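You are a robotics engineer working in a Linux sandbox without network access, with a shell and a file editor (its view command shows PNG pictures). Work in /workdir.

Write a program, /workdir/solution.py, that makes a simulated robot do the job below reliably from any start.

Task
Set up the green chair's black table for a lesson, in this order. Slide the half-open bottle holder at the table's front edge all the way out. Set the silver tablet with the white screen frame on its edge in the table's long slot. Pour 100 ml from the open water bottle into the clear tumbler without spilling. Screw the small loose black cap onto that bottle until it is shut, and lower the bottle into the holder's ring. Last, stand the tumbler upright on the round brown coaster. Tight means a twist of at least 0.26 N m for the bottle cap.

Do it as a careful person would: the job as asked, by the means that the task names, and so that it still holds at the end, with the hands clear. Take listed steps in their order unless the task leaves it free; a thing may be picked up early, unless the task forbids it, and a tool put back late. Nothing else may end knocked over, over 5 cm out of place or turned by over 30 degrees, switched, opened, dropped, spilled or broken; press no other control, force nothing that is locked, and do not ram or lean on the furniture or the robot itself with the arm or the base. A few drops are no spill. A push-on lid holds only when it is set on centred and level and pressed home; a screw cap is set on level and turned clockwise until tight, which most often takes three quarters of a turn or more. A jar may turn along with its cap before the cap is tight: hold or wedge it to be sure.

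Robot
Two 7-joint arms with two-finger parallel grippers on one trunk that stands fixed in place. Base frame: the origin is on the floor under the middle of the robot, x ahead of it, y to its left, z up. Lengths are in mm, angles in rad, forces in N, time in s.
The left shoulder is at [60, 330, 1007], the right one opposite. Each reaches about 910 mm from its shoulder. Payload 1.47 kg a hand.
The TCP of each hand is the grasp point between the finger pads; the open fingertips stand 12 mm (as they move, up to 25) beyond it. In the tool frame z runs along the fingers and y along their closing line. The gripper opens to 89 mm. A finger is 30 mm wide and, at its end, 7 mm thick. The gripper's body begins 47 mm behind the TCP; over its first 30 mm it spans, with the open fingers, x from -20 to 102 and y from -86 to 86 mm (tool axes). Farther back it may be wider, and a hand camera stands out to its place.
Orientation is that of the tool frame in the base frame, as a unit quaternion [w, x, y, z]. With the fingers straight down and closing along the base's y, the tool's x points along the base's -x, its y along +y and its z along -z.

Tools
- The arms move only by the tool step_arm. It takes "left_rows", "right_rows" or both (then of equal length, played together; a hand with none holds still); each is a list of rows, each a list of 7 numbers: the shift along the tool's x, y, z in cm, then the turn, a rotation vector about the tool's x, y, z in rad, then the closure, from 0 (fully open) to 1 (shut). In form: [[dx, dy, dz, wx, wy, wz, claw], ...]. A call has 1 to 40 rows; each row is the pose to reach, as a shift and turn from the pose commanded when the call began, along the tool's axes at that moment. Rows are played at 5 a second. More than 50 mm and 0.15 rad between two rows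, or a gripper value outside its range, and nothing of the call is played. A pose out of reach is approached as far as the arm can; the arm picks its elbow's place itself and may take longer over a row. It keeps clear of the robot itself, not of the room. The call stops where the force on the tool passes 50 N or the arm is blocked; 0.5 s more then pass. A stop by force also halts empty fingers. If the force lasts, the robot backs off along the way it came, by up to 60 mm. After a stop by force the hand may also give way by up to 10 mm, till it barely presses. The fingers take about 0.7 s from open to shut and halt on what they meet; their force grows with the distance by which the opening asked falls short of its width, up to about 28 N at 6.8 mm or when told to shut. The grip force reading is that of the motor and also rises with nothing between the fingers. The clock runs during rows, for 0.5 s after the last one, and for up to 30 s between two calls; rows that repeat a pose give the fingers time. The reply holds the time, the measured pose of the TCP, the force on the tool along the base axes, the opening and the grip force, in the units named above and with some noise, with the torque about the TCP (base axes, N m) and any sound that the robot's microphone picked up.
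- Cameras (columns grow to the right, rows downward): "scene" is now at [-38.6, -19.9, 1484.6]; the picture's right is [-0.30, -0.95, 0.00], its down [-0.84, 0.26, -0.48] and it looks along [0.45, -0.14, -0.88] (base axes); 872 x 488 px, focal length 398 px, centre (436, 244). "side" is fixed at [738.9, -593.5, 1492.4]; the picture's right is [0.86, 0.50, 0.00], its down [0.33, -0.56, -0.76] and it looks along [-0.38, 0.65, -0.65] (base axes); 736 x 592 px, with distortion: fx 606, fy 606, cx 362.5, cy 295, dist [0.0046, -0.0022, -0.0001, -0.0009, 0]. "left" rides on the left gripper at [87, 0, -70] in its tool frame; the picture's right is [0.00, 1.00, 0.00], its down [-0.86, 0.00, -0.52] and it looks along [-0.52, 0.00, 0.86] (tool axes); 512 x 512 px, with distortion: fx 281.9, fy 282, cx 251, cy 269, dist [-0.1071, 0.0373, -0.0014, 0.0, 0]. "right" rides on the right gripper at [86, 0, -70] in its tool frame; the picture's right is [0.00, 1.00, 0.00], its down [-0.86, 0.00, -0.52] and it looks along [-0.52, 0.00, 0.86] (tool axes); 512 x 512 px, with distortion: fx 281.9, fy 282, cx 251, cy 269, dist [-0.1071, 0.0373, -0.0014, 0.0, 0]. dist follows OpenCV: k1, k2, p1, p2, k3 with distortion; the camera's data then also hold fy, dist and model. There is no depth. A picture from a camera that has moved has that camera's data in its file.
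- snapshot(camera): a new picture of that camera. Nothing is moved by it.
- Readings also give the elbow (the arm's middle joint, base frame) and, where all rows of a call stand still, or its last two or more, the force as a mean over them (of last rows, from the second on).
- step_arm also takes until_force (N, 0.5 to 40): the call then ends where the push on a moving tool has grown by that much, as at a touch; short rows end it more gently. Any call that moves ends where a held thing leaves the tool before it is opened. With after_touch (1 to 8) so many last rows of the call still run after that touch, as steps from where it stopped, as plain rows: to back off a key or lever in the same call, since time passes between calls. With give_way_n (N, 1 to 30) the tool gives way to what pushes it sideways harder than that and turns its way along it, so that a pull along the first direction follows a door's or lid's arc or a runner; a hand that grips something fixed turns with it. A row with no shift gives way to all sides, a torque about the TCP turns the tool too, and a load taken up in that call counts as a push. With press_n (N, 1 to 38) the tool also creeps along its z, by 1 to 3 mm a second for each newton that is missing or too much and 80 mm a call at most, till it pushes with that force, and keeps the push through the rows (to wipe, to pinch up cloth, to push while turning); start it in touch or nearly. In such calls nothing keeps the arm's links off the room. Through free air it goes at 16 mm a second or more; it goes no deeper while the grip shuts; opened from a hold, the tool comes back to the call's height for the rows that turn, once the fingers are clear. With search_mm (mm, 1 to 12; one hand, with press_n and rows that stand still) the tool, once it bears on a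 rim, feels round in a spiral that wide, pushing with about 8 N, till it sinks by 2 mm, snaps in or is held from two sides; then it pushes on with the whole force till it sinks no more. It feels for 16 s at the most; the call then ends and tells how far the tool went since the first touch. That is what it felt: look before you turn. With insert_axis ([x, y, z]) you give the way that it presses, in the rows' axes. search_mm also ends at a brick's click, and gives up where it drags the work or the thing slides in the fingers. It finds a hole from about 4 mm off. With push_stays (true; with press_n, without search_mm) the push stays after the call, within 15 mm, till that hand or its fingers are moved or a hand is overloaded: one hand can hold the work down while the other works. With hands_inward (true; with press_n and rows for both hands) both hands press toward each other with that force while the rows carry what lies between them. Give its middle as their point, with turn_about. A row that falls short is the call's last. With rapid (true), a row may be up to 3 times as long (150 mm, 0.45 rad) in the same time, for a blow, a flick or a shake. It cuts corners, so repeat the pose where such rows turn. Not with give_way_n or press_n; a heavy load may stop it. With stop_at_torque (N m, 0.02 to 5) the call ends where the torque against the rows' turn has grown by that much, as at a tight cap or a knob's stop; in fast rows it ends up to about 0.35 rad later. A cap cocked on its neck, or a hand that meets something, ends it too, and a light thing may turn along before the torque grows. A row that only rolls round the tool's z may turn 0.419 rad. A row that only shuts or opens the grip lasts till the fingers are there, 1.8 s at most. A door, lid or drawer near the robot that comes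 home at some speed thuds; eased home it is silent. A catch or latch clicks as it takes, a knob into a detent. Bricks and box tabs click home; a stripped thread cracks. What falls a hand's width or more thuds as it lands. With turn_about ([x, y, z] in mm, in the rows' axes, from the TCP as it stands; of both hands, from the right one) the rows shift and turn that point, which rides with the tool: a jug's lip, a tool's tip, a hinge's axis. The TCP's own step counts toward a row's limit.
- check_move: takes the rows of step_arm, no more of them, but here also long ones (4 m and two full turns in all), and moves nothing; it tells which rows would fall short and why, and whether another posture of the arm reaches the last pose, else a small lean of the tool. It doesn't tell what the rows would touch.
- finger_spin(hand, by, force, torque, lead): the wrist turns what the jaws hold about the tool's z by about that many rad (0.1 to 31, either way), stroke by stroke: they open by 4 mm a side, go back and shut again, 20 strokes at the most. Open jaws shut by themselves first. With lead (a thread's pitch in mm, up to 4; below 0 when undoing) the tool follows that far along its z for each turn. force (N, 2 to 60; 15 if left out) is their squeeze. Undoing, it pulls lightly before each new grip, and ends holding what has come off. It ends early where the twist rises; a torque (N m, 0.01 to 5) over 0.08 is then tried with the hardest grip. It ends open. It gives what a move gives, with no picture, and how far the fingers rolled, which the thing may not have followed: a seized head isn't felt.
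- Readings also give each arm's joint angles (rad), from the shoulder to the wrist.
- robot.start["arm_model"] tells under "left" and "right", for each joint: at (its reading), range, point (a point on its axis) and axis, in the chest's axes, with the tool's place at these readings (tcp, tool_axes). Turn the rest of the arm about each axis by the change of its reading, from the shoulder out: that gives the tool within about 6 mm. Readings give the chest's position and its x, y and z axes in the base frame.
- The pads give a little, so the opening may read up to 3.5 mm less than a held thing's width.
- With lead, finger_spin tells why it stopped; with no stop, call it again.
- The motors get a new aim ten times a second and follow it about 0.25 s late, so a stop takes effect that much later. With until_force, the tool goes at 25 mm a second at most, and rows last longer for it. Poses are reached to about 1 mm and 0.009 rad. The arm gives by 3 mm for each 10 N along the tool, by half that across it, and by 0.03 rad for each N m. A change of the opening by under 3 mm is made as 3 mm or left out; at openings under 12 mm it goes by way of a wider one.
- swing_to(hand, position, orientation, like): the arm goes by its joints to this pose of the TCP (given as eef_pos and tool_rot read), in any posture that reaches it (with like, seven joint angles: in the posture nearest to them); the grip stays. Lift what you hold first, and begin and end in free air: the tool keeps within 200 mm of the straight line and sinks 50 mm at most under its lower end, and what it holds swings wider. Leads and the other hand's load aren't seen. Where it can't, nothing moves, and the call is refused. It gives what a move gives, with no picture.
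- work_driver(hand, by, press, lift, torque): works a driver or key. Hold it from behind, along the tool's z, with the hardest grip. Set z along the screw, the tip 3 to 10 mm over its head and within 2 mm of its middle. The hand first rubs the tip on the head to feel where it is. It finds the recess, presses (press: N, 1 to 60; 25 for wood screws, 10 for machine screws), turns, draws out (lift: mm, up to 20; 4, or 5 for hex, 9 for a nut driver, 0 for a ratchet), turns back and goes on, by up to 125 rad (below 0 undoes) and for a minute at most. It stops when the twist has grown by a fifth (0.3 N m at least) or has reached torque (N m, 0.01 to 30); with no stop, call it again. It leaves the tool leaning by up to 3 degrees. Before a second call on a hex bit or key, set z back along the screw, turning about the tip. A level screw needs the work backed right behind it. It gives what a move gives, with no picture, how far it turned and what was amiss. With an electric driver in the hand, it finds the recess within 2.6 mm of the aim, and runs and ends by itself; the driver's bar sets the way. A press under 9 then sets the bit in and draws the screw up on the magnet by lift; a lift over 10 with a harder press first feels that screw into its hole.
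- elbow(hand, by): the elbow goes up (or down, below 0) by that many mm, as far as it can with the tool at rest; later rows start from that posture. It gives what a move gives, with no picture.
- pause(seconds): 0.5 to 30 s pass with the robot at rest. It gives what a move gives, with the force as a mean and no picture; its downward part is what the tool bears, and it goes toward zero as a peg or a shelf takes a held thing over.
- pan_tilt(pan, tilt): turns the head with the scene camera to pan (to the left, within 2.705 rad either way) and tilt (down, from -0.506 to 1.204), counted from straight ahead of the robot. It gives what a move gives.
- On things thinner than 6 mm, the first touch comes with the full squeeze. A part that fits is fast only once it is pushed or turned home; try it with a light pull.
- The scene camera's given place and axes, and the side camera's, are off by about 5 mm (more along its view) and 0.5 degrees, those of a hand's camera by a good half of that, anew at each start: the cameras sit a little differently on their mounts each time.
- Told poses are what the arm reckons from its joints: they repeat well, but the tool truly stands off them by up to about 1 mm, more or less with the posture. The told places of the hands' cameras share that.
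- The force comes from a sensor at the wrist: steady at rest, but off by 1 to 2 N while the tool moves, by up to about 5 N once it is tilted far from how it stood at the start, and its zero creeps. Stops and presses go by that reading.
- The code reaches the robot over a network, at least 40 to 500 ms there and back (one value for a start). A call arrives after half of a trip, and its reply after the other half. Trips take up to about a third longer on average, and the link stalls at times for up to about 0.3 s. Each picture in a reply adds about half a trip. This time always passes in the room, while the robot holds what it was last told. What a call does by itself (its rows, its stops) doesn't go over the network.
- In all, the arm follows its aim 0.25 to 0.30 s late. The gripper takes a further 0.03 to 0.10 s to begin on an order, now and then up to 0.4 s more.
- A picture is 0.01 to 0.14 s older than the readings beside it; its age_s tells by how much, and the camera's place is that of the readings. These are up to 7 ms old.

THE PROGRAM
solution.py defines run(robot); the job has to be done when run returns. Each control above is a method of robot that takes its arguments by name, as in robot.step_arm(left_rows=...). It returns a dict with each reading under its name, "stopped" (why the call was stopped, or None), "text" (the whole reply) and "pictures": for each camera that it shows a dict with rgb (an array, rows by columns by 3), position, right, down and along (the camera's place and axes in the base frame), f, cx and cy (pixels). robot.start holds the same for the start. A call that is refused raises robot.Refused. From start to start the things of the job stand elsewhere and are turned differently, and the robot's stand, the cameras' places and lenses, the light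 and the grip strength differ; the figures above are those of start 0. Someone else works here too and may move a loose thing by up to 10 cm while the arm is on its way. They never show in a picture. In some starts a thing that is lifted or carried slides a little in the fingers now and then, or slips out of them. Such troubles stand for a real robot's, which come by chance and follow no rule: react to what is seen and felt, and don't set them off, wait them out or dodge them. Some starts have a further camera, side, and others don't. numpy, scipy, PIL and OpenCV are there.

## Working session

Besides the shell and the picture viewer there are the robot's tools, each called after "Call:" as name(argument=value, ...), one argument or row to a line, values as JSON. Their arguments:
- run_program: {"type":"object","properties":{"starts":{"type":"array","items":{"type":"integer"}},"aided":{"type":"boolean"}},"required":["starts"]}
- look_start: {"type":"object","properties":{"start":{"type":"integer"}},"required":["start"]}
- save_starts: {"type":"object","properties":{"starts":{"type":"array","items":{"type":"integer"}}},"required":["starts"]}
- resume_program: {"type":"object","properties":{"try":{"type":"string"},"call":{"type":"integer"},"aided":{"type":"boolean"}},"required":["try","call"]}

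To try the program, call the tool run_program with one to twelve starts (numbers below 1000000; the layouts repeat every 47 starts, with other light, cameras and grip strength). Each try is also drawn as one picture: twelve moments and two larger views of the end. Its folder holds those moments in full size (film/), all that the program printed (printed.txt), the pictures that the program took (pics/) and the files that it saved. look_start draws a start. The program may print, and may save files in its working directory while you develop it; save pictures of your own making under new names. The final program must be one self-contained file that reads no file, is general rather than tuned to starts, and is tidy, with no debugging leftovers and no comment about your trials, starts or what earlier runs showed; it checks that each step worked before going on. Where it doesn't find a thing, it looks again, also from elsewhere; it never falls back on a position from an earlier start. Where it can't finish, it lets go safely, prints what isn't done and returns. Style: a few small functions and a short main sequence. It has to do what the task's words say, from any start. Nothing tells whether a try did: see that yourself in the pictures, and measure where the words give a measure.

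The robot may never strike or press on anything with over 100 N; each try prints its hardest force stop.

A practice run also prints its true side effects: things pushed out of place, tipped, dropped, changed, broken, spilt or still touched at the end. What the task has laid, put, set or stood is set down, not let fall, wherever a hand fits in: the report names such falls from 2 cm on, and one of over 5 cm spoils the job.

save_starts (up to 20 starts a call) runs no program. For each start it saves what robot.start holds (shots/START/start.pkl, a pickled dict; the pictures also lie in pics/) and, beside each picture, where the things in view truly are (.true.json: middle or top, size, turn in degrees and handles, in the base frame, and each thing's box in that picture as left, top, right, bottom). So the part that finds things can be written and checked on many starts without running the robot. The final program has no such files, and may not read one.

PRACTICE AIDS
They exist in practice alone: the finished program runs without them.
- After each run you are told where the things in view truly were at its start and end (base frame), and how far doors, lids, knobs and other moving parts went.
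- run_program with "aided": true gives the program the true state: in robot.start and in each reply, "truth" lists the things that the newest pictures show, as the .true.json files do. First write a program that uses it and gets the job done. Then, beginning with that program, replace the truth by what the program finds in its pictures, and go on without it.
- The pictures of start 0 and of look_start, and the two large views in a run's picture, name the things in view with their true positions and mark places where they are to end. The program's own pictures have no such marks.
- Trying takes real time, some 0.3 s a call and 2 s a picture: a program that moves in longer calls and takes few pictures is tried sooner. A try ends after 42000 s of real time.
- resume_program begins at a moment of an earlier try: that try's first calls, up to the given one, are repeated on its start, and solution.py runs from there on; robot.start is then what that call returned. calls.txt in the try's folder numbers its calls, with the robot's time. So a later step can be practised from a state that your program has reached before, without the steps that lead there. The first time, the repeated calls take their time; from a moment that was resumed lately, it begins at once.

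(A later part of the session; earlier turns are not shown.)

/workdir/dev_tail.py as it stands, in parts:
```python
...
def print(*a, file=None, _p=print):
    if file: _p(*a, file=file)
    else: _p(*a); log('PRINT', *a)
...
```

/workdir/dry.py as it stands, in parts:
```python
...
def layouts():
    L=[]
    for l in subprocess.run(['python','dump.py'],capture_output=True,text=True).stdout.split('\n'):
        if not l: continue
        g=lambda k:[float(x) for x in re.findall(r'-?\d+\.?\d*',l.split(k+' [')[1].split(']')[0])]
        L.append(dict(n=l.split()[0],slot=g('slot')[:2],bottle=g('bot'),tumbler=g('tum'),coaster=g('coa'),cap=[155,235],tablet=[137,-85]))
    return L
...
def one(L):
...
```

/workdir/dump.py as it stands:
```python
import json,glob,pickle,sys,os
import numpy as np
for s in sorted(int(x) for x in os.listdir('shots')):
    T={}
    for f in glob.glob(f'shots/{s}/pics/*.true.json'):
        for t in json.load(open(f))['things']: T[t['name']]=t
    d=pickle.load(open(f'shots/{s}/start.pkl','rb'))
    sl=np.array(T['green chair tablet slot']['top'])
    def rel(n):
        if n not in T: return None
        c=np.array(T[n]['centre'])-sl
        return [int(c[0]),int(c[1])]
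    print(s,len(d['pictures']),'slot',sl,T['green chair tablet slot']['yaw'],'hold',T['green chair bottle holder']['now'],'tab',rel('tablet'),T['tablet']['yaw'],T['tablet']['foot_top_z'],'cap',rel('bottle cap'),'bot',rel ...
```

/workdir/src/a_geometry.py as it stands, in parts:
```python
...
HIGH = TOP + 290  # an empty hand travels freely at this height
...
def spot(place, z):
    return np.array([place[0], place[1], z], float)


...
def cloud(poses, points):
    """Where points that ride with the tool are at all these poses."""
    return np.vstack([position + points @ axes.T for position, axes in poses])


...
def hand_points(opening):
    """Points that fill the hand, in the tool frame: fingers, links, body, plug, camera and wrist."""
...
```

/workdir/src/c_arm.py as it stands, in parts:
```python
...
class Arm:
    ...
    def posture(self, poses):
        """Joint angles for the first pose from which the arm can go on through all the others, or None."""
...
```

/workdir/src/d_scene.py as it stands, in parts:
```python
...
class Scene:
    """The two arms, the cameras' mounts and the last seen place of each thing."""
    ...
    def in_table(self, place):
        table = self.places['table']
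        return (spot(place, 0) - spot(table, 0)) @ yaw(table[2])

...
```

```bash
cd /workdir && cat src/e_steps.py; cat dry.py; cat build.py; cat dev_tail.py; cat exp/tipout.py; cat last.sh
```

```text
# ---------------------------------------------------------------- the things and the holder

def survey(scene):
    """Finds the table, measures the cameras' mounts on its edges and the tablet's, and finds the loose things."""
    views, head_turns = scene.look('scene', 'left', 'right'), [(0, .95), (.6, .95), (-.6, .95), (0, .6)]
    while not scene.recognise('table', views, np.array([420, 0]), 450, .45):
        require(head_turns, 'the table is not to be seen')
        pan, tilt = head_turns.pop(0)
        scene.robot.pan_tilt(pan=pan, tilt=tilt)
        views = scene.look('scene')
    scene.left.park()
    for stand, azimuth in (((50, -110), 160), ((130, -10), 80), ((190, -120), 0)):
        scene.overlook(scene.right, stand, (140, -60), azimuth)
        views += scene.look('right')
    scene.find('tablet', views)
    tour = scene.tour()
    views += tour + scene.look('scene')
    places, scene.mounts = refine(views, {name: scene.places[name] for name in ('table', 'tablet')}, scene.mounts)
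    scene.places = {name: place[:3] for name, place in places.items()}
    for view in views:
        view.correct(scene.mounts[view.camera])
    for name in ('bottle', 'tumbler', 'cap'):
        scene.find(name, tour)
    scene.find('coaster', [view for view in views if view.camera != 'left'])


def ring_position(scene):
    """How far out the holder's ring is, as x in the table's frame, seen from the right hand."""
    views = scene.look('right')
    scene.track_table(views)
    require(scene.recognise('ring', views, scene.on_table(RING_OUT + 25, RING_Y), 45, .2), 'the ring is not to be seen')
    return scene.in_table(scene.places['ring'])[0]


def slide_holder_out(scene):
    """Hooks the shut fingers into the ring and draws the holder to its stop."""
    arm, axes = scene.right, scene.hand_axes(90, 90)
    scene.left.park()
    arm.travel([(scene.on_table(x, RING_Y, -2), axes) for x in (RING_OUT + 20, RING_OUT - 30)])
    arm.grip(0)
    arm.move(scene.on_table(RING_OUT + 20, RING_Y, 190))
    arm.move(scene.on_table(ring_position(scene) - 17, RING_Y, 40))
    require(not arm.feel(-42 * UP, 6, 25), 'the fingers missed the ring')
    arm.move(scene.on_table(RING_OUT - 20, RING_Y, -2), speed=30)
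    stopped = arm.feel(scene.on_table(RING_OUT - 36, RING_Y, -2) - arm.position, 4.5, 10)
    arm.move(arm.position + 8 * scene.heading(0), speed=30)
    arm.move(spot(arm.position, TOP + 190))
    require(ring_position(scene) < RING_OUT + (5 if stopped else 2), 'the holder is not all the way out')
    arm.park()


# ---------------------------------------------------------------- the tablet

def steady_table(scene):
    """Presses the left hand's fingers on a free spot, as the chair swivels under the least sideways push."""
    arm, options = scene.left, []
    for x, y, azimuth in itertools.product((30, 90), (270, 310, 220), (-140, 80, -90, 170)):
        poses = [(scene.on_table(x, y, TIPS + height), scene.hand_axes(azimuth, 90)) for height in (120, 60, 0)]
        options.append((scene.clearance(poses, hand_points(0)), poses))
    poses, = scene.choose(arm, options)
    arm.travel(poses)
    arm.grip(0)
    arm.move(poses[-1][0] + 15 * UP)
    require(arm.feel(-25 * UP, 3), 'the left hand did not meet the table')
    arm.follow([arm.pose] * 4, press_n=8, push_stays=True)


def tablet_end(scene, side):
    """The middle of the lying tablet's left (1) or right (-1) end, in the table's frame."""
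    tablet = scene.places['tablet']
    return scene.in_table(spot(tablet, 0) + side * TABLET_LENGTH / 2 * heading(tablet[2] + 90))


def push_tablet(scene, distance):
    """Pushes the tablet to the right by its end: with spread fingers, or, where that is barred, a short way off centre."""
    arm, options, (x, y, _) = scene.right, [], tablet_end(scene, 1)
    skew = np.sin(np.radians(scene.places['tablet'][2] - scene.places['table'][2]))
    stances = (70, 0), (30, 0), (20, -20), (20, 20), (20, -35), (20, 35), (10, -48)
    for (opening, aside), lean in itertools.product(stances, (0, 14, 26)):
        behind = 19.5 - lean / 5 + skew * aside + abs(skew) * opening / 2
        poses = [(scene.on_table(x + aside, y + behind, TIPS + height), scene.hand_axes(-90, 90 + lean))
                 for height in (170, 80, 20, 0)]
        options.append((scene.clearance(poses, hand_points(opening)) + 12, poses, opening, aside))
    poses, opening, aside = scene.choose(arm, options)
    arm.travel(poses)
    arm.grip(opening)
    scene.approach(arm, 'tablet', poses[:-1], ['right', 'scene'])
    require(arm.feel(-35 * UP, 3) and arm.position[2] < TOP + TIPS + 8, 'the fingers did not reach the table')
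    distance, way = min(distance, 25) if aside else distance, scene.heading(-90)
    arm.move(arm.position + 2.5 * UP, speed=30)
    arm.move(arm.position + (distance + 4) * way, speed=25)
    arm.way_out = 20 * UP - 6 * way
    arm.withdraw()
    scene.places['tablet'] = scene.places['tablet'] + distance * way


def overhang_tablet(scene):
    """Slides the tablet's end out over the table's right edge: only a little if it would drag the coaster along."""
    for pushes in range(6):
        scene.overlook(scene.right, (90, -110), (140, -100), 0)
        views = scene.look('right', 'scene')
        scene.track_table(views)
        if not scene.confirm('tablet', views):
            scene.find('tablet', views)
        scene.recognise('coaster', views, scene.places['coaster'], 60, .35)
        x, y, _ = scene.in_table(scene.places['coaster']) - scene.in_table(scene.places['tablet'])
        on_coaster = abs(x) < TABLET_WIDTH / 2 + 54 and abs(y) < TABLET_LENGTH / 2 + 50
        distance = tablet_end(scene, -1)[1] - RIGHT_EDGE + (31 if on_coaster else 66)
        if distance < 4 + 2 * pushes * (not on_coaster):
            scene.left.withdraw()
            return
        if scene.left.position[2] > TOP + 50:
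            steady_table(scene)
        push_tablet(scene, distance)
    raise Failure('the tablet does not slide')


def check_tablet_stands(scene, y):
    """Finds the upper edge of the tablet, which may lean either way in the slot."""
    views, fits = scene.look('left', 'scene'), []
    for lean in np.radians(np.arange(-36, 37, 4)):
        edge = TABLET_WIDTH * np.sin(lean), y, TABLET_WIDTH * np.cos(lean) - SLOT_DEPTH
        shapes = [outline(5, TABLET_LENGTH / 2, 1, TOP + edge[2])]
        fits.append((search(views, shapes, scene.on_table(*edge), 8, 1.5, [scene.places['table'][2]])[1], edge))
    require(max(fits)[0] > .5, 'the tablet is not seen standing')
    scene.tablet_edge = max(fits)[1]


def stand_tablet(scene):
    """Pinches the tablet's free end and stands it in the slot on the long edge that has no buttons."""
    overhang_tablet(scene)
    arm, options, middle = scene.right, [], -45
    scene.locate('tablet')
    tablet = scene.places['tablet']
    along = heading(tablet[2] + 90)
    inset = TABLET_LENGTH / 2 - min(21, RIGHT_EDGE - tablet_end(scene, -1)[1] - TIPS - 6)
    for slant in (8, 4, 0):
        poses = [(spot(tablet, TOP + 5) - (inset + back) * along, hand_axes(tablet[2] + 90 + slant, 0, 90))
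                 for back in (70, 45, 0)]
        poses.append((scene.on_table(0, middle - inset, TABLET_WIDTH / 2 + 25), scene.hand_axes(90, slant)))
        options.append((100, poses))
    poses, = scene.choose(arm, options)
    arm.travel(poses)
    arm.grip(44)
    scene.approach(arm, 'tablet', poses[:-1], ['left', 'scene'])
    arm.take('tablet', scene.places.pop('tablet'), (4, 12))
    above, upright = poses[-1]
    arm.move(arm.position + 25 * UP, speed=40)
    arm.check_hold()
    arm.move(spot(arm.position, above[2]), upright, speed=110)
    arm.check_hold()
    scene.track_table(scene.look('left', 'scene'))
    arm.move(above, speed=70)
    arm.lower_into(scene.on_table(0, middle - inset, TABLET_WIDTH / 2 - SLOT_DEPTH), upright, SLOT_DEPTH,
                   [x * scene.heading(0) for x in (0, 3, -3, 6, -6)], 6)
    arm.release(16)
    arm.grip(89)
    arm.way_out = 70 * scene.heading(-90)
    arm.withdraw()
    check_tablet_stands(scene, middle)


# ---------------------------------------------------------------- the water

def tilted(tumbler, upright, direction, angle):
    """The pose that tips the bottle towards the direction, with its lip over the tumbler once water may run."""
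    sine, cosine, neck = np.sin(np.radians(angle)), np.cos(np.radians(angle)), BOTTLE_HEIGHT - GRIP_HEIGHT
    back = max(104, neck * sine + MOUTH_RADIUS * cosine + 14)
    lip = TOP + TUMBLER_HEIGHT + np.interp(angle, [60, 70, 80, 90], [36, 22, 14, 12])
    z = max(TOP + 94, lip - neck * cosine + MOUTH_RADIUS * sine)
    return spot(tumbler, z) - back * heading(direction), turn(angle * heading(direction + 90)) @ upright


def take_bottle(scene):
    """Grips the bottle from the side, along the roomiest way."""
    arm, options = scene.right, []
    scene.locate('bottle')
    for azimuth in (90, 80, 100, 70, 110, 60, 120, 50, 130, 40):
        axes = scene.hand_axes(azimuth, 8)
        poses = [(spot(scene.places['bottle'], TOP + GRIP_HEIGHT) - back * axes[:, 2], axes) for back in (95, 45, 0)]
        options.append((scene.clearance([*poses, (poses[0][0] + 60 * UP, axes)], hand_points(86), ['bottle']), poses))
    poses, = scene.choose(arm, options)
    arm.travel(poses)
    arm.grip(86)
    scene.approach(arm, 'bottle', poses, ['left'])
    arm.take('bottle', scene.places['bottle'], (56, 72))


def plan_pour(scene):
    """The right hand's upright axes and the direction to tip in, with the points that hand and bottle sweep."""
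    arm, tumbler, options = scene.right, scene.places['tumbler'], []
    hand, bottle = hand_points(arm.width), arm.load[1]
    for aside, azimuth in itertools.product((-90, -45, 0), (80, 65, 95, 50, 110, 35, 125, 20)):
        direction = scene.places['table'][2] + azimuth + aside
        poses = [tilted(tumbler, scene.hand_axes(azimuth, 8), direction, angle) for angle in (0, 25, 50, 75, 100)]
        gap = min(scene.clearance(poses, hand, ['bottle']), scene.clearance(poses, bottle, ['bottle', 'tumbler']) + 14)
        options.append((gap, poses, direction))
    poses, direction = scene.choose(arm, options)
    return poses[0][1], direction, cloud(poses, np.vstack([hand, bottle]))


def watch_tumbler(scene, swept):
    """Brings the left camera close to the tumbler, looking down at its near wall past the bottle."""
    arm, tumbler, options = scene.left, scene.places['tumbler'], []
    hand, swept = hand_points(89), KDTree(swept)
    for azimuth in (-80, -65, -95, -50, -110, -35, -125, -20, -140, 0):
        poses = [(spot(tumbler, TOP + 78) - 120 * scene.heading(azimuth), scene.hand_axes(azimuth, 8))]
        options.append((min(swept.query(cloud(poses, hand))[0].min() - 20, scene.clearance(poses, hand, ['bottle'])), poses))
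    poses, = scene.choose(arm, options)
    arm.travel(poses)
    arm.move(*poses[0])
    seen, score = search(scene.look('left'), SHAPES['tumbler'], tumbler, 20, 1)
    require(score > .2 and apart(seen, tumbler) < 12, 'the tumbler is no longer where it was')


def meter_out(scene, upright, direction):
    """Tips the bottle until water shows, then pours ever smaller doses, reading the level when it has settled."""
    arm, tumbler = scene.right, scene.places['tumbler']

    def tip(angles):
        stopped = arm.follow([tilted(tumbler, upright, direction, angle) for angle in angles])
        arm.check_hold()
        require(not stopped, 'the bottle met something')
        return near_wall(scene.look('left')[0], tumbler)

    angle, step, poured, highest = scene.tilt, 0., 0., 0.
    wall = tip(np.linspace(0, angle, 14))
    if scene.dry_wall is None:
        scene.dry_wall = wall
    while True:
        before, seen = poured, water_in(wall - scene.dry_wall)
        if seen is None or seen < highest - 10:
            poured += YIELD * step * (1 if before else .5)
        else:
            poured, highest = seen, max(highest, seen)
        if poured > PORTION - 2.5 or angle > 112:
            break
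        if poured:
            step = np.clip((.8 * (PORTION - poured) - .3 * (poured - before)) / YIELD, .1, 2)
            angles = [angle - 2.5] + [angle + step] * 16 + [angle + step - 2.5] + [angle + step - 5] * 13
        else:
            step = np.interp(angle, [50, 75], [4, 2])
            angles = [angle + step] * 3
        scene.tilt, angle = max(scene.tilt, angle - 6), angle + step
        wall = tip(angles)
    tip(np.r_[np.arange(angle - 8, 0, -5), 0])
    require(poured > PORTION - 2.5, 'the bottle ran dry')


def set_bottle_down(scene):
    """Stands the bottle where the left hand has room both for it and for the cap."""
    arm, options = scene.right, []
    points = np.vstack([hand_points(89), arm.load[1]])
    for x, y, azimuth in itertools.product((150, 120, 180, 210, 100), (70, 30, 110, -10, -50, 150), (85, 100, 70, 115)):
        position, axes = scene.on_table(x, y, GRIP_HEIGHT), scene.hand_axes(azimuth, 8)
        gap = scene.clearance([(position - back * axes[:, 2], axes) for back in (0, 85, 170)], points, ['bottle'])
        if apart(position, scene.left.pivots[1]) < 620:
            options.append((min(gap, apart(position, scene.places['cap']) - 125), [(position, axes)]))
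    ((position, axes),), = scene.choose(arm, options)
    scene.carry(arm, position + 22 * UP, axes)
    require(arm.feel(-34 * UP, 2.5, 10), 'the bottle did not meet the table')
    arm.origin, arm.way_out = arm.pose, -170 * axes[:, 2]
    scene.places['bottle'] = spot(arm.position, 0)


def pour(scene):
    """Pours the portion and sets the bottle down on a free spot, where the right hand keeps it."""
    arm = scene.right
    scene.locate('tumbler')
    take_bottle(scene)
    arm.move(arm.position + 30 * UP, speed=30)
    arm.check_hold()
    scene.locate('tumbler')
    upright, direction, swept = plan_pour(scene)
    scene.carry(arm, *tilted(scene.places['tumbler'], upright, direction, 0))
    watch_tumbler(scene, swept)
    meter_out(scene, upright, direction)
    scene.left.withdraw()
    set_bottle_down(scene)


# ---------------------------------------------------------------- the cap, the ring and the coaster

def take_cap(scene):
    """Grips the cap from two sides in turn, which centres it between the left fingers."""
    arm, options = scene.left, []
    scene.locate('cap')
    for azimuth in (-60, -90, -30, -120, 0, -150):
        poses = [(spot(scene.places['cap'], TOP + height), scene.hand_axes(azimuth, 90)) for height in (130, 70, CAP_GRIP)]
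        turned = between(poses[-1], (poses[-1][0], scene.hand_axes(azimuth + 90, 90)))
        options.append((scene.clearance(poses + turned, hand_points(50), ['cap']), poses + turned[-1:]))
    poses, = scene.choose(arm, options)
    arm.travel(poses)
    arm.grip(50)
    scene.approach(arm, 'cap', poses[:-1], ['left'])
    arm.grip(0)
    arm.grip(50)
    arm.move(arm.position, poses[-1][1], speed=180)
    arm.take('cap', scene.places.pop('cap'), (28, 35))


def find_neck(scene):
< truncated lines 303-307 >
...TOP + 240), scene.hand_axes(azimuth, 90)
        arm.travel([pose])
        arm.move(*pose)
        views += scene.look('left')
    require(scene.confirm('bottle', views), 'the neck is not to be seen')


def screw_cap_on(scene):
    """Sets the cap on the neck and turns it tight while the right hand holds the bottle on the table."""
    arm = scene.left
    if not scene.right.holds():
        take_bottle(scene)
        set_bottle_down(scene)
    find_neck(scene)
    take_cap(scene)
    on_neck = spot(scene.places['bottle'], TOP + BOTTLE_HEIGHT + CAP_GRIP)
    arm.move(spot(arm.position, on_neck[2] + 20))
    arm.move(on_neck + 20 * UP, scene.hand_axes(0, 90))
    arm.check_hold()
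    arm.move(on_neck + 5 * UP, speed=30)
    arm.feel(-20 * UP, 3, 8)
    arm.follow([arm.pose] * 3, press_n=6, search_mm=3)
    arm.check_hold()
    arm.load, arm.way_out = None, np.zeros(3)
    for _ in range(3):
        stopped = arm.call('finger_spin', hand='left', by=14, force=20, torque=TWIST, lead=3)['stopped']
        arm.claw = 1 - arm.width / 89
        if stopped:
            break
    require('torque asked' in (stopped or ''), 'the cap does not get tight')
    arm.move(spot(arm.position, TOP + SHUT_HEIGHT + TIPS + 10), speed=60)
    arm.grip(0)
    require(arm.feel(-14 * UP, 3, 8) and arm.position[2] < TOP + SHUT_HEIGHT + TIPS + 2, 'the cap sits too high')
    arm.move(arm.position + 10 * UP, speed=40)
    scene.places['shut bottle'] = scene.places.pop('bottle')


def stow_bottle(scene):
    """Carries the shut bottle by its cap and lowers it into the holder's ring."""
    arm, axes, height = scene.left, scene.hand_axes(0, 90), SHUT_HEIGHT + 4
    if scene.right.load is None:
        scene.locate('shut bottle')
        arm.travel([(spot(scene.places['shut bottle'], TOP + height), axes)])
        scene.approach(arm, 'shut bottle', [(spot(scene.places['shut bottle'], TOP + 240), axes)] * 2, ['left'])
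    arm.grip(56)
    arm.move(spot(scene.places['shut bottle'], TOP + height), speed=40)
    arm.take('shut bottle', scene.places['shut bottle'], (28, 38))
    scene.right.release()
    scene.right.withdraw()
    arm.move(arm.position + 22 * UP, speed=40)
    arm.check_hold()
    scene.carry(arm, scene.on_table(RING_OUT, RING_Y, height + 22), axes)
    scene.track_table(scene.look('left', 'scene'))
    arm.lower_into(scene.on_table(RING_OUT, RING_Y, height - RING_DEPTH), axes, RING_DEPTH,
                   [np.zeros(3)] + [4 * scene.heading(azimuth) for azimuth in (0, 180, 90, -90)], 2.5)
    arm.release(62)
    scene.places['shut bottle'] = spot(arm.position, 0)
    arm.withdraw()


def serve_tumbler(scene):
    """Takes the tumbler just under its rim and stands it on the coaster."""
    arm, options, height = scene.right, [], TUMBLER_HEIGHT - 14
    arm.park()
    scene.locate('tumbler', 'coaster')
    scene.left.park()
    for pitch, azimuth in itertools.product((45, 65, 85), (45, 60, 30, 80, 15, 100)):
        axes = scene.hand_axes(azimuth, pitch)
        poses = [(spot(scene.places['tumbler'], TOP + height) - back * axes[:, 2], axes) for back in (130, 65, 0)]
        poses.append((spot(scene.places['coaster'], TOP + height + 6), scene.hand_axes(min(azimuth, 30), pitch)))
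        options.append((scene.clearance(poses, hand_points(89), ['tumbler']), poses))
    poses, = scene.choose(arm, options)
    arm.travel(poses)
    arm.grip(89)
    scene.approach(arm, 'tumbler', poses[:-1], ['right'])
    arm.take('tumbler', scene.places['tumbler'], (72, 83))
    arm.move(arm.position + 24 * UP, speed=30)
    arm.check_hold()
    scene.carry(arm, poses[-1][0] + 18 * UP, poses[-1][1])
    require(scene.confirm('coaster', scene.look('right', 'scene')), 'the coaster is no longer where it was')
    arm.move(spot(scene.places['coaster'], arm.position[2]), speed=30)
    require(arm.feel(-30 * UP, 3, 10), 'the tumbler did not meet the coaster')
    arm.release()
    scene.places['tumbler'], arm.way_out = spot(arm.position, 0), -120 * arm.axes[:, 2]
    arm.withdraw()
    rim = [circle(38.7, TOP + TUMBLER_HEIGHT + 5)]
    require(search(scene.look('right', 'scene'), rim, scene.places['coaster'], 12, 1)[1] > .2, 'the tumbler is not on the coaster')
    arm.park()


STEPS = [('find the things', survey), ('slide the holder out', slide_holder_out),
         ('stand the tablet in the slot', stand_tablet), ('pour the water', pour),
         ('screw the cap on', screw_cap_on), ('lower the bottle into the ring', stow_bottle),
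         ('stand the tumbler on the coaster', serve_tumbler)]


def attempt(scene, title, step):
    """Tries a step a few times, clearing the hands after each miss."""
    for _ in range(4):
        try:
            step(scene)
            return True
        except (Failure, scene.robot.Refused) as trouble:
            print(f'Could not {title}: {trouble}.')
            scene.let_go()
    return False


def run(robot):
    scene = Scene(robot)
    for index, (title, step) in enumerate(STEPS):
        if not attempt(scene, title, step):
            print('Not done:', '; '.join(title for title, _ in STEPS[index:]))
            return
    print('The table is set up.')
# kinematic dry run of the planners over all known layouts
import sys,re,subprocess,pickle,traceback,numpy as np,prog
from prog import *
from multiprocessing import Pool
np.set_printoptions(suppress=True,precision=1)
start=pickle.load(open('shots/0/start.pkl','rb'))
def layouts():
    L=[]
    for l in subprocess.run(['python','dump.py'],capture_output=True,text=True).stdout.split('\n'):
        if not l: continue
        g=lambda k:[float(x) for x in re.findall(r'-?\d+\.?\d*',l.split(k+' [')[1].split(']')[0])]
        L.append(dict(n=l.split()[0],slot=g('slot')[:2],bottle=g('bot'),tumbler=g('tum'),coaster=g('coa'),cap=[155,235],tablet=[137,-85]))
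    return L
class R:
    class Refused(Exception): pass
    start=start
def one(L):
    notes=[]; cur=['']
    def call(s,control,**a):
        if control=='swing_to':
            s.joints=np.array(a['like']); s.position=np.array(a['position']); s.axes=Rotation.from_quat(np.roll(a['orientation'],-1)).as_matrix()
        elif control=='step_arm':
            rows=a[s.name+'_rows']; p0,A0=s.position,s.axes
            for r in rows[3::4]+rows[-1:]:
                pose=(p0+A0@np.array(r[:3])*10,A0@cv2.Rodrigues(np.array(r[3:6]))[0]); j=s.inverse(pose,s.joints)
                if j is None:
                    f=sys._getframe(2); w=[]
                    while f.f_code.co_name!='one': w.append(f.f_code.co_name); f=f.f_back
                    notes.append('reach:'+s.name[0]+':'+'/'.join(w[::-1]))
                else: s.joints=j
            s.position,s.axes=pose; s.width=89*(1-rows[-1][6])
        s.pose=s.position,s.axes; return dict(stopped='torque asked' if control=='finger_spin' else None)
    Arm.call=call
    def feel(s,shift,force,speed=15):
        s.follow([(s.position+shift*(1-min(10/np.linalg.norm(shift),.25)),s.axes)]); return force!=6 or speed!=25
    Arm.feel=feel
    if not hasattr(Arm,'_take'): Arm._take=Arm.take; Scene._choose=Scene.choose
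    Arm.take=lambda s,n,p,w: Arm._take(s,n,p,(-1,99))
    def choose(s,arm,options):
        r=Scene._choose(s,arm,options); i=[k for k,o in enumerate(options) if o[1] is r[0]][0]; w=sys._getframe(1).f_code.co_name
        if options[i][0]<15 or w in('plan_pour',) or i and w in ('watch_tumbler','serve_tumbler','stand_tablet'): notes.append(f'{w[:9]}#{i}:{options[i][0]:.0f}')
        return r
    Scene.choose=choose
    Scene.look=lambda s,*c:[None]; Scene.confirm=lambda s,*a:True; Scene.track_table=lambda s,v:None; Scene.recognise=lambda s,*a:True
    prog.ring_position=lambda s:-75; prog.search=lambda v,sh,c,*a:(c,.9); prog.near_wall=lambda *a:0
    prog.check_tablet_stands=lambda s,y:setattr(s,'tablet_edge',(0,y,124.6))
    w=iter([0]*13+[50,80,100]); prog.water_in=lambda g:next(w)
    prog.require=lambda c,m: c or (_ for _ in ()).throw(Failure(m)) if 'posture' in m else None
    sc=Scene(R()); sc.places['table']=np.array([*L['slot'],1.3])
    for k in ('bottle','tumbler','coaster','cap','tablet'): sc.places[k]=spot(sc.on_table(*L[k]),0)
    sc.left.park(); sc.right.park(); sc.tour()
    for t,step in STEPS[1:]:
        try: step(sc)
        except Failure as e: notes.append(f'FAIL {step.__name__}/{traceback.extract_tb(e.__traceback__)[2].name}: {e}'); break
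    return f"{L['n']} {L['slot']} b{L['bottle']} t{L['tumbler']} c{L['coaster']} ".replace('.0','').replace(', ',',')+' '.join(dict.fromkeys(notes))
if __name__=='__main__':
    L=layouts()
    if len(sys.argv)>1:
        rng=np.random.default_rng(int(sys.argv[1]))
        for l in L: l['slot']=[float(rng.choice([315,365,415,465])),float(rng.choice([-135,-85,-35]))]
    with Pool(4) as p:
        for r in p.imap(one,L): print(r)
# build.py final | dev [key=value ...]   (state=runs/X/stateN.pkl resumes; last=N; once=1; after=file)
import sys,glob,pickle,os
src=''.join(open(f).read() for f in sorted(glob.glob('/workdir/src/*.py')))
open('/workdir/prog.py','w').write(src)
if sys.argv[1]=='dev':
    cfg={k:(int(v) if v.isdigit() else os.path.abspath(v)) for k,v in (a.split('=') for a in sys.argv[2:])}
    if 'state' in cfg and 'n' not in cfg: cfg['n']=pickle.load(open(cfg['state'],'rb'))['n']; print('resume at call',cfg['n'])
    src+=open('/workdir/dev_tail.py').read().replace('__CFG__',repr(cfg))
open('/workdir/solution.py','w').write(src); compile(src,'s','exec')


# ================= DEV ONLY =================
import pickle, json, traceback, time, sys
np.set_printoptions(suppress=True, linewidth=200, precision=1)
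CFG = __CFG__
def log(*a):
    with open('log.txt', 'a') as f: print(*a, file=f)
NM = {'shut bottle': 'water bottle', 'bottle': 'water bottle', 'cap': 'bottle cap', 'tumbler': 'tumbler', 'coaster': 'coaster', 'tablet': 'tablet', 'table': 'green chair tablet slot', 'ring': 'green chair bottle holder ring'}
class Spy:
    def __init__(s, robot):
        s.r = robot; s.Refused = robot.Refused; s.start = dict(robot.start); s.n = CFG.get('n', 0); s.T = {}; s.pics = []
        if 'arm_model' not in s.start:
            s.start.update(robot.pause(seconds=.5)); s.n += 1
            s.start['arm_model'] = pickle.load(open(CFG['state'], 'rb'))['model']
    def __getattr__(s, name):
        def f(**kw):
            try: r = getattr(s.r, name)(**kw)
            except s.Refused as e: log(f'#{s.n} REFUSED {name}', str(e)[:200]); s.n += 1; raise
            s.n += 1
            for t in r.get('truth', []): s.T[t['name']] = t
            if name == 'snapshot':
                s.pics.append((s.n, kw['camera'], dict(s.T))); return r
            h = kw.get('hand') or ('left' if 'left_rows' in kw else 'right'); who = sys._getframe(2).f_code.co_name; fr = sys._getframe(2)
            while fr.f_code.co_name in ('follow', 'call'): fr = fr.f_back
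            if fr.f_code.co_name in ('tip',) and not r['stopped']: return r
            o = {k: v for k, v in kw.items() if k in ('until_force', 'press_n', 'search_mm', 'by')}
            extra = [l for l in r['text'].split('\n') if not l.startswith(('left_', 'right_', 'chest', 'head', 'time', 'stopped', 'truth'))] if 'search_mm' in kw or name == 'finger_spin' else ''
            log(f"#{s.n} {r['time']:.0f}s {fr.f_back.f_code.co_name}/{fr.f_code.co_name} {h[0]}", r[h + '_eef_pos'], 'F', r[h + '_ft_force'], 'w', r[h + '_width'], *(('q', np.array(r[h + '_joint angles'])) if name == 'swing_to' else ()), o or '', extra, (r['stopped'] or '').replace('the force on the tool changed by as much as was asked; the commanded pose now','TOUCH')[:70])
            return r
        return f
_rec = Scene.recognise
_search = search
def search(*a, **k):
    r = _search(*a, **k); search.scores.append(r[1])
    who = sys._getframe(1).f_code.co_name
    if who in ('watch_tumbler', 'serve_tumbler') or who == 'check_tablet_stands' and r[1] > .45: log('  search', who, r[0], round(r[1], 2))
    return r
def recognise(s, name, views, centre, span, least):
    search.scores = []; ok = _rec(s, name, views, centre, span, least); t = s.robot.T.get(NM[name]); e = ''
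    if t and ok: e = s.places[name][:2] - np.array(t.get('centre', t.get('top')))[:2]
    log(f'  see {name} {"".join(v.camera[0] for v in views)} span {span} score {search.scores[0]:.2f}/{least:.2f} {"ok" if ok else "NO"}', s.places.get(name), 'err', e, *(() if ok and len(e) and abs(e).max() < 5 else ('true', t and t.get('centre', t.get('top'))))); return ok
search.scores = []
Scene.recognise = recognise
_water = water_in
def water_in(gain):
    v = _water(gain); st = np.median(gain[8:] - gain[:-8], 1); L = sys._getframe(1).f_locals
    log(f"  water {v and round(v, 1)} at {L.get('angle', 0):.1f} steps {st[:68].max():.0f} {st[60:].min():.0f}"); return v
_choose = Scene.choose
def choose(s, arm, options):
    t = time.time(); r = _choose(s, arm, options); i = [k for k, o in enumerate(options) if o[1] is r[0]][0]
    log(f'  choose {sys._getframe(1).f_code.co_name} option {i}/{len(options)} gap {options[i][0]:.0f} ({time.time() - t:.1f}s)'); return r
Scene.choose = choose
def print(*a, file=None, _p=print):
    if file: _p(*a, file=file)
    else: _p(*a); log('PRINT', *a)
def run(robot):
    spy = Spy(robot); scene = Scene(spy); first = 0
    if 'state' in CFG:
        st = pickle.load(open(CFG['state'], 'rb')); first = st['index']; scene.__dict__.update(st['scene'])
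        for h in ('left', 'right'): getattr(scene, h).__dict__.update(st[h]); getattr(scene, h).note(spy.start)
    try:
        for index, (title, step) in enumerate(STEPS):
            if index < first or index > CFG.get('last', 9): continue
            log(f'== step {index} {title} at call {spy.n}')
            pickle.dump(dict(index=index, n=spy.n, model=spy.start['arm_model'], scene={k: v for k, v in scene.__dict__.items() if k not in ('robot', 'left', 'right')},
                             **{h: {k: v for k, v in getattr(scene, h).__dict__.items() if k != 'robot'} for h in ('left', 'right')}), open(f'state{index}.pkl', 'wb'))
            if CFG.get('once'):
                step(scene)
            elif not attempt(scene, title, step): print('Not done', title); break
        if 'after' in CFG: exec(open(CFG['after']).read(), dict(globals(), scene=scene, spy=spy))
    except Exception:
        log(traceback.format_exc()); print('EXC', traceback.format_exc().split('\n')[-2])
    pickle.dump(dict(pics=spy.pics, mounts=scene.mounts), open('pics.pkl', 'wb'))
# after the whole job: take the tumbler again and empty it (report gives the ml)
arm=scene.right; t=scene.places['tumbler']; axes=scene.hand_axes(60,20)
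poses=[(spot(t,TOP+70)-b*axes[:,2],axes) for b in (120,0)]
arm.travel(poses); arm.grip(89); arm.move(*poses[0]); arm.move(*poses[1],speed=50); arm.grip(0); arm.move(arm.position+120*UP)
arm.move(arm.position,arm.axes@yaw(75)); arm.move(arm.position,arm.axes@yaw(75)); arm.call('pause',seconds=6)
d=$(ls -d /workdir/runs/* | tail -1); echo $d; cut -c1-${1:-230} $d/log.txt
```

```bash
cd /workdir && sed -n 298,312p src/e_steps.py; python build.py dev; OMP_NUM_THREADS=1 timeout 500 python dry.py | cut -c1-260; nproc
```

```text
    arm.move(arm.position, poses[-1][1], speed=180)
    arm.take('cap', scene.places.pop('cap'), (28, 35))


def find_neck(scene):
    """Measures the neck from two opposite sides with the left camera, so that the camera's own errors cancel."""
    arm, views = scene.left, []
    scene.locate('bottle')
    for azimuth in (-120, 60):
        pose = spot(scene.places['bottle'], TOP + 240), scene.hand_axes(azimuth, 90)
        arm.travel([pose])
        arm.move(*pose)
        views += scene.look('left')
    require(scene.confirm('bottle', views), 'the neck is not to be seen')

0 [315,-85] b[174,131] t[290,228] c[338,2] reach:r:stand_tablet/lower_into/feel reach:r:stand_tablet/release/grip reach:r:stand_tablet/grip reach:r:stand_tablet/withdraw/move plan_pour#8:37
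1 [314,-135] b[165,150] t[335,72] c[325,-145] reach:r:stand_tablet/lower_into/feel reach:r:stand_tablet/release/grip reach:r:stand_tablet/grip plan_pour#8:37
2 [415,-135] b[180,137] t[290,180] c[289,-84] plan_pour#9:20
3 [365,-85] b[185,152] t[306,290] c[319,-60] plan_pour#9:27
4 [365,-135] b[190,157] t[324,116] c[301,-119] plan_pour#8:37
5 [365,-135] b[169,113] t[280,107] c[248,-102] plan_pour#8:37
6 [414,-85] b[193,122] t[329,132] c[256,-98] plan_pour#0:10
7 [365,-85] b[180,127] t[267,251] c[276,-117] plan_pour#8:30 take_cap#3:5
8 [364,-135] b[195,125] t[71,210] c[275,-100] steady_ta#5:14 plan_pour#14:9 FAIL screw_cap_on/take_cap: the left hand finds no room
9 [415,-85] b[193,151] t[321,136] c[320,-157] plan_pour#9:37
10 [314,-85] b[166,129] t[326,88] c[260,-66] reach:r:stand_tablet/lower_into/feel reach:r:stand_tablet/release/grip reach:r:stand_tablet/grip reach:r:stand_tablet/withdraw/move plan_pour#8:37
11 [315,-135] b[172,128] t[324,287] c[282,-73] reach:r:stand_tablet/lower_into/feel reach:r:stand_tablet/release/grip reach:r:stand_tablet/grip plan_pour#8:37
12 [365,-135] b[221,136] t[327,293] c[325,-24] plan_pour#9:36
13 [314,-85] b[166,134] t[274,80] c[317,-134] reach:r:stand_tablet/lower_into/feel reach:r:stand_tablet/release/grip reach:r:stand_tablet/grip reach:r:stand_tablet/withdraw/move take_bott#3:5 plan_pour#8:37
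14 [365,-85] b[164,90] t[280,253] c[279,50] plan_pour#9:11 take_cap#5:12
15 [364,-85] b[200,99] t[75,148] c[273,-157] plan_pour#14:13 take_cap#0:9 serve_tum#9:28
16 [315,-35] b[170,101] t[267,104] c[245,-73] reach:r:stand_tablet/lower_into/feel reach:r:stand_tablet/release/grip reach:r:stand_tablet/grip reach:r:stand_tablet/withdraw/move take_bott#0:2 plan_pour#8:37
17 [364,-135] b[159,129] t[273,153] c[293,-59] plan_pour#8:37
18 [364,-35] b[151,145] t[259,262] c[235,-15] plan_pour#2:10 FAIL screw_cap_on/take_cap: the left hand finds no room
19 [364,-135] b[167,75] t[322,98] c[328,-107] plan_pour#8:37
20 [365,-35] b[162,71] t[313,87] c[235,-68] push_tabl#20:11 plan_pour#8:37
21 [415,-135] b[190,127] t[305,299] c[276,2] plan_pour#4:10
22 [365,-135] b[153,75] t[270,269] c[292,-130] push_tabl#20:14 plan_pour#8:25 take_cap#3:9
23 [415,-85] b[210,91] t[310,278] c[253,-33] plan_pour#2:10
24 [465,-85] b[173,154] t[306,166] c[272,-14] plan_pour#0:10
25 [364,-85] b[160,124] t[279,78] c[284,-136] take_bott#3:4 plan_pour#8:37
26 [365,-35] b[212,157] t[270,284] c[321,-134] plan_pour#2:10 take_cap#5:10
27 [364,-85] b[151,139] t[339,93] c[272,-69] plan_pour#9:37
28 [315,-85] b[161,141] t[328,206] c[252,-65] reach:r:stand_tablet/lower_into/feel reach:r:stand_tablet/release/grip reach:r:stand_tablet/grip reach:r:stand_tablet/withdraw/move plan_pour#8:37
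29 [365,-85] b[146,166] t[320,210] c[302,1] plan_pour#9:37
30 [365,-85] b[206,150] t[276,281] c[326,-42] plan_pour#2:10
31 [365,-135] b[192,124] t[326,298] c[228,-40] plan_pour#9:35 set_bottl#43:13
32 [365,-135] b[150,117] t[290,179] c[298,-91] plan_pour#8:37
33 [414,-85] b[174,78] t[293,153] c[326,-143] plan_pour#9:24
34 [365,-85] b[169,133] t[297,215] c[309,-85] plan_pour#9:28
35 [314,-85] b[149,117] t[265,123] c[296,-9] reach:r:stand_tablet/lower_into/feel reach:r:stand_tablet/release/grip reach:r:stand_tablet/grip reach:r:stand_tablet/withdraw/move plan_pour#8:37
36 [364,-85] b[159,125] t[294,33] c[320,-147] plan_pour#8:37
37 [365,-135] b[145,98] t[330,290] c[269,-86] plan_pour#9:37
38 [364,-135] b[146,124] t[330,127] c[285,-158] plan_pour#8:37
39 [414,-85] b[165,90] t[266,147] c[318,-1] plan_pour#8:37
2
```

```bash
cd /workdir && cat > dry1.py <<'E'
import sys,dry,prog
from dry import *
L=[l for l in layouts() if l['n'] in sys.argv[2:]]
_c=Scene.choose
def verbose(s,arm,options):
    w=sys._getframe(2).f_code.co_name
    if w==sys.argv[1]:
        print({k:s.in_table(v)[:2].round().tolist() for k,v in s.places.items()})
        other=s.right if arm is s.left else s.left
        hand=KDTree(cloud([other.pose],hand_points(other.width)))
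        for i,o in enumerate(options):
            poses=[(spot(o[1][0][0],HIGH),o[1][0][1]),*o[1]]
            print(i,round(o[0]),round(hand.query(cloud(poses,hand_points(60)))[0].min()),arm.posture(poses) is not None)
    return _c(s,arm,options)
Scene.choose=verbose
for l in L: print(one(l))
E
python dry1.py take_cap 8 18 7
```

```text
{'table': [0.0, 0.0], 'bottle': [150.0, 70.0], 'tumbler': [267.0, 251.0], 'coaster': [276.0, -117.0], 'cap': [155.0, 235.0]}
0 0 51 True
1 0 38 True
2 0 73 True
3 5 47 True
4 0 70 True
5 4 51 True
7 [365,-85] b[180,127] t[267,251] c[276,-117] plan_pour#8:30 take_cap#3:5
{'table': [0.0, 0.0], 'bottle': [150.0, 70.0], 'tumbler': [71.0, 210.0], 'coaster': [275.0, -100.0], 'cap': [155.0, 235.0]}
0 -21 51 True
1 -20 38 True
2 -4 73 True
3 -21 47 True
4 -20 70 True
5 -21 51 True
8 [364,-135] b[195,125] t[71,210] c[275,-100] steady_ta#5:14 plan_pour#14:9 FAIL screw_cap_on/take_cap: the left hand finds no room
{'table': [0.0, 0.0], 'bottle': [120.0, 30.0], 'tumbler': [259.0, 262.0], 'coaster': [235.0, -15.0], 'cap': [155.0, 235.0]}
0 -1 100 True
1 -1 73 True
2 0 112 True
3 -1 78 True
4 -1 110 True
5 -1 100 True
18 [364,-35] b[151,145] t[259,262] c[235,-15] plan_pour#2:10 FAIL screw_cap_on/take_cap: the left hand finds no room
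```

```bash
cd /workdir && python dry1.py push_tablet 20 22 | head -120 | awk '{printf "%s | ", $0} END{print ""}' | cut -c1-3000; ls runs | tail -8
```

```text
{'table': [0.0, 0.0], 'bottle': [162.0, 71.0], 'tumbler': [313.0, 87.0], 'coaster': [235.0, -68.0], 'cap': [155.0, 235.0], 'tablet': [137.0, -85.0]} | 0 -17 122 True | 1 -8 143 True | 2 -6 148 True | 3 -17 122 True | 4 -10 144 True | 5 -10 148 True | 6 -17 114 True | 7 -3 136 True | 8 1 142 True | 9 -16 129 True | 10 -8 150 True | 11 -8 157 True | 12 -16 108 True | 13 -3 130 True | 14 11 139 True | 15 -12 136 True | 16 -9 156 True | 17 -9 165 True | 18 -13 103 True | 19 -1 127 True | 20 11 137 True | {'table': [0.0, 0.0], 'bottle': [162.0, 71.0], 'tumbler': [313.0, 87.0], 'coaster': [235.0, -68.0], 'cap': [155.0, 235.0], 'tablet': [137.0, -110.0]} | 0 -13 146 True | 1 8 167 True | 2 16 171 True | 3 -13 146 True | 4 8 168 True | 5 15 172 True | 6 -4 137 True | 7 14 159 True | 8 20 166 True | 9 -13 153 True | 10 9 174 True | 11 16 180 True | 12 -4 131 True | 13 17 154 True | 14 28 164 True | 15 -15 159 True | 16 9 179 True | 17 16 187 True | 18 -4 127 True | 19 16 151 True | 20 36 162 True | 20 [365,-35] b[162,71] t[313,87] c[235,-68] push_tabl#20:11 plan_pour#8:37 | {'table': [0.0, 0.0], 'bottle': [153.0, 75.0], 'tumbler': [270.0, 269.0], 'coaster': [292.0, -130.0], 'cap': [155.0, 235.0], 'tablet': [137.0, -85.0]} | 0 -14 122 True | 1 -7 143 True | 2 4 148 True | 3 -15 122 True | 4 -6 144 True | 5 -6 148 True | 6 -11 114 True | 7 -3 136 True | 8 -3 142 True | 9 -15 129 True | 10 -6 150 True | 11 -5 157 True | 12 -11 108 True | 13 2 130 True | 14 8 139 True | 15 -15 136 True | 16 -6 156 True | 17 -5 165 True | 18 -14 103 True | 19 1 127 True | 20 14 137 True | {'table': [0.0, 0.0], 'bottle': [153.0, 75.0], 'tumbler':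 [270.0, 269.0], 'coaster': [292.0, -130.0], 'cap': [155.0, 235.0], 'tablet': [137.0, -110.0]} | 0 -13 146 True | 1 12 167 True | 2 24 171 True | 3 -12 146 True | 4 12 168 True | 5 19 172 True | 6 -2 137 True | 7 14 159 True | 8 20 166 True | 9 -12 153 True | 10 12 174 True | 11 19 180 True | 12 -1 131 True | 13 17 154 True | 14 26 164 True | 15 -11 159 True | 16 12 179 True | 17 20 187 True | 18 -2 127 True | 19 20 151 True | 20 37 162 True | 22 [365,-135] b[153,75] t[270,269] c[292,-130] push_tabl#20:14 plan_pour#8:25 take_cap#3:9 | 
025_start0
026_start0
027_start0
027_start20
028_start0
028_start20
028_start24
029_start0
```

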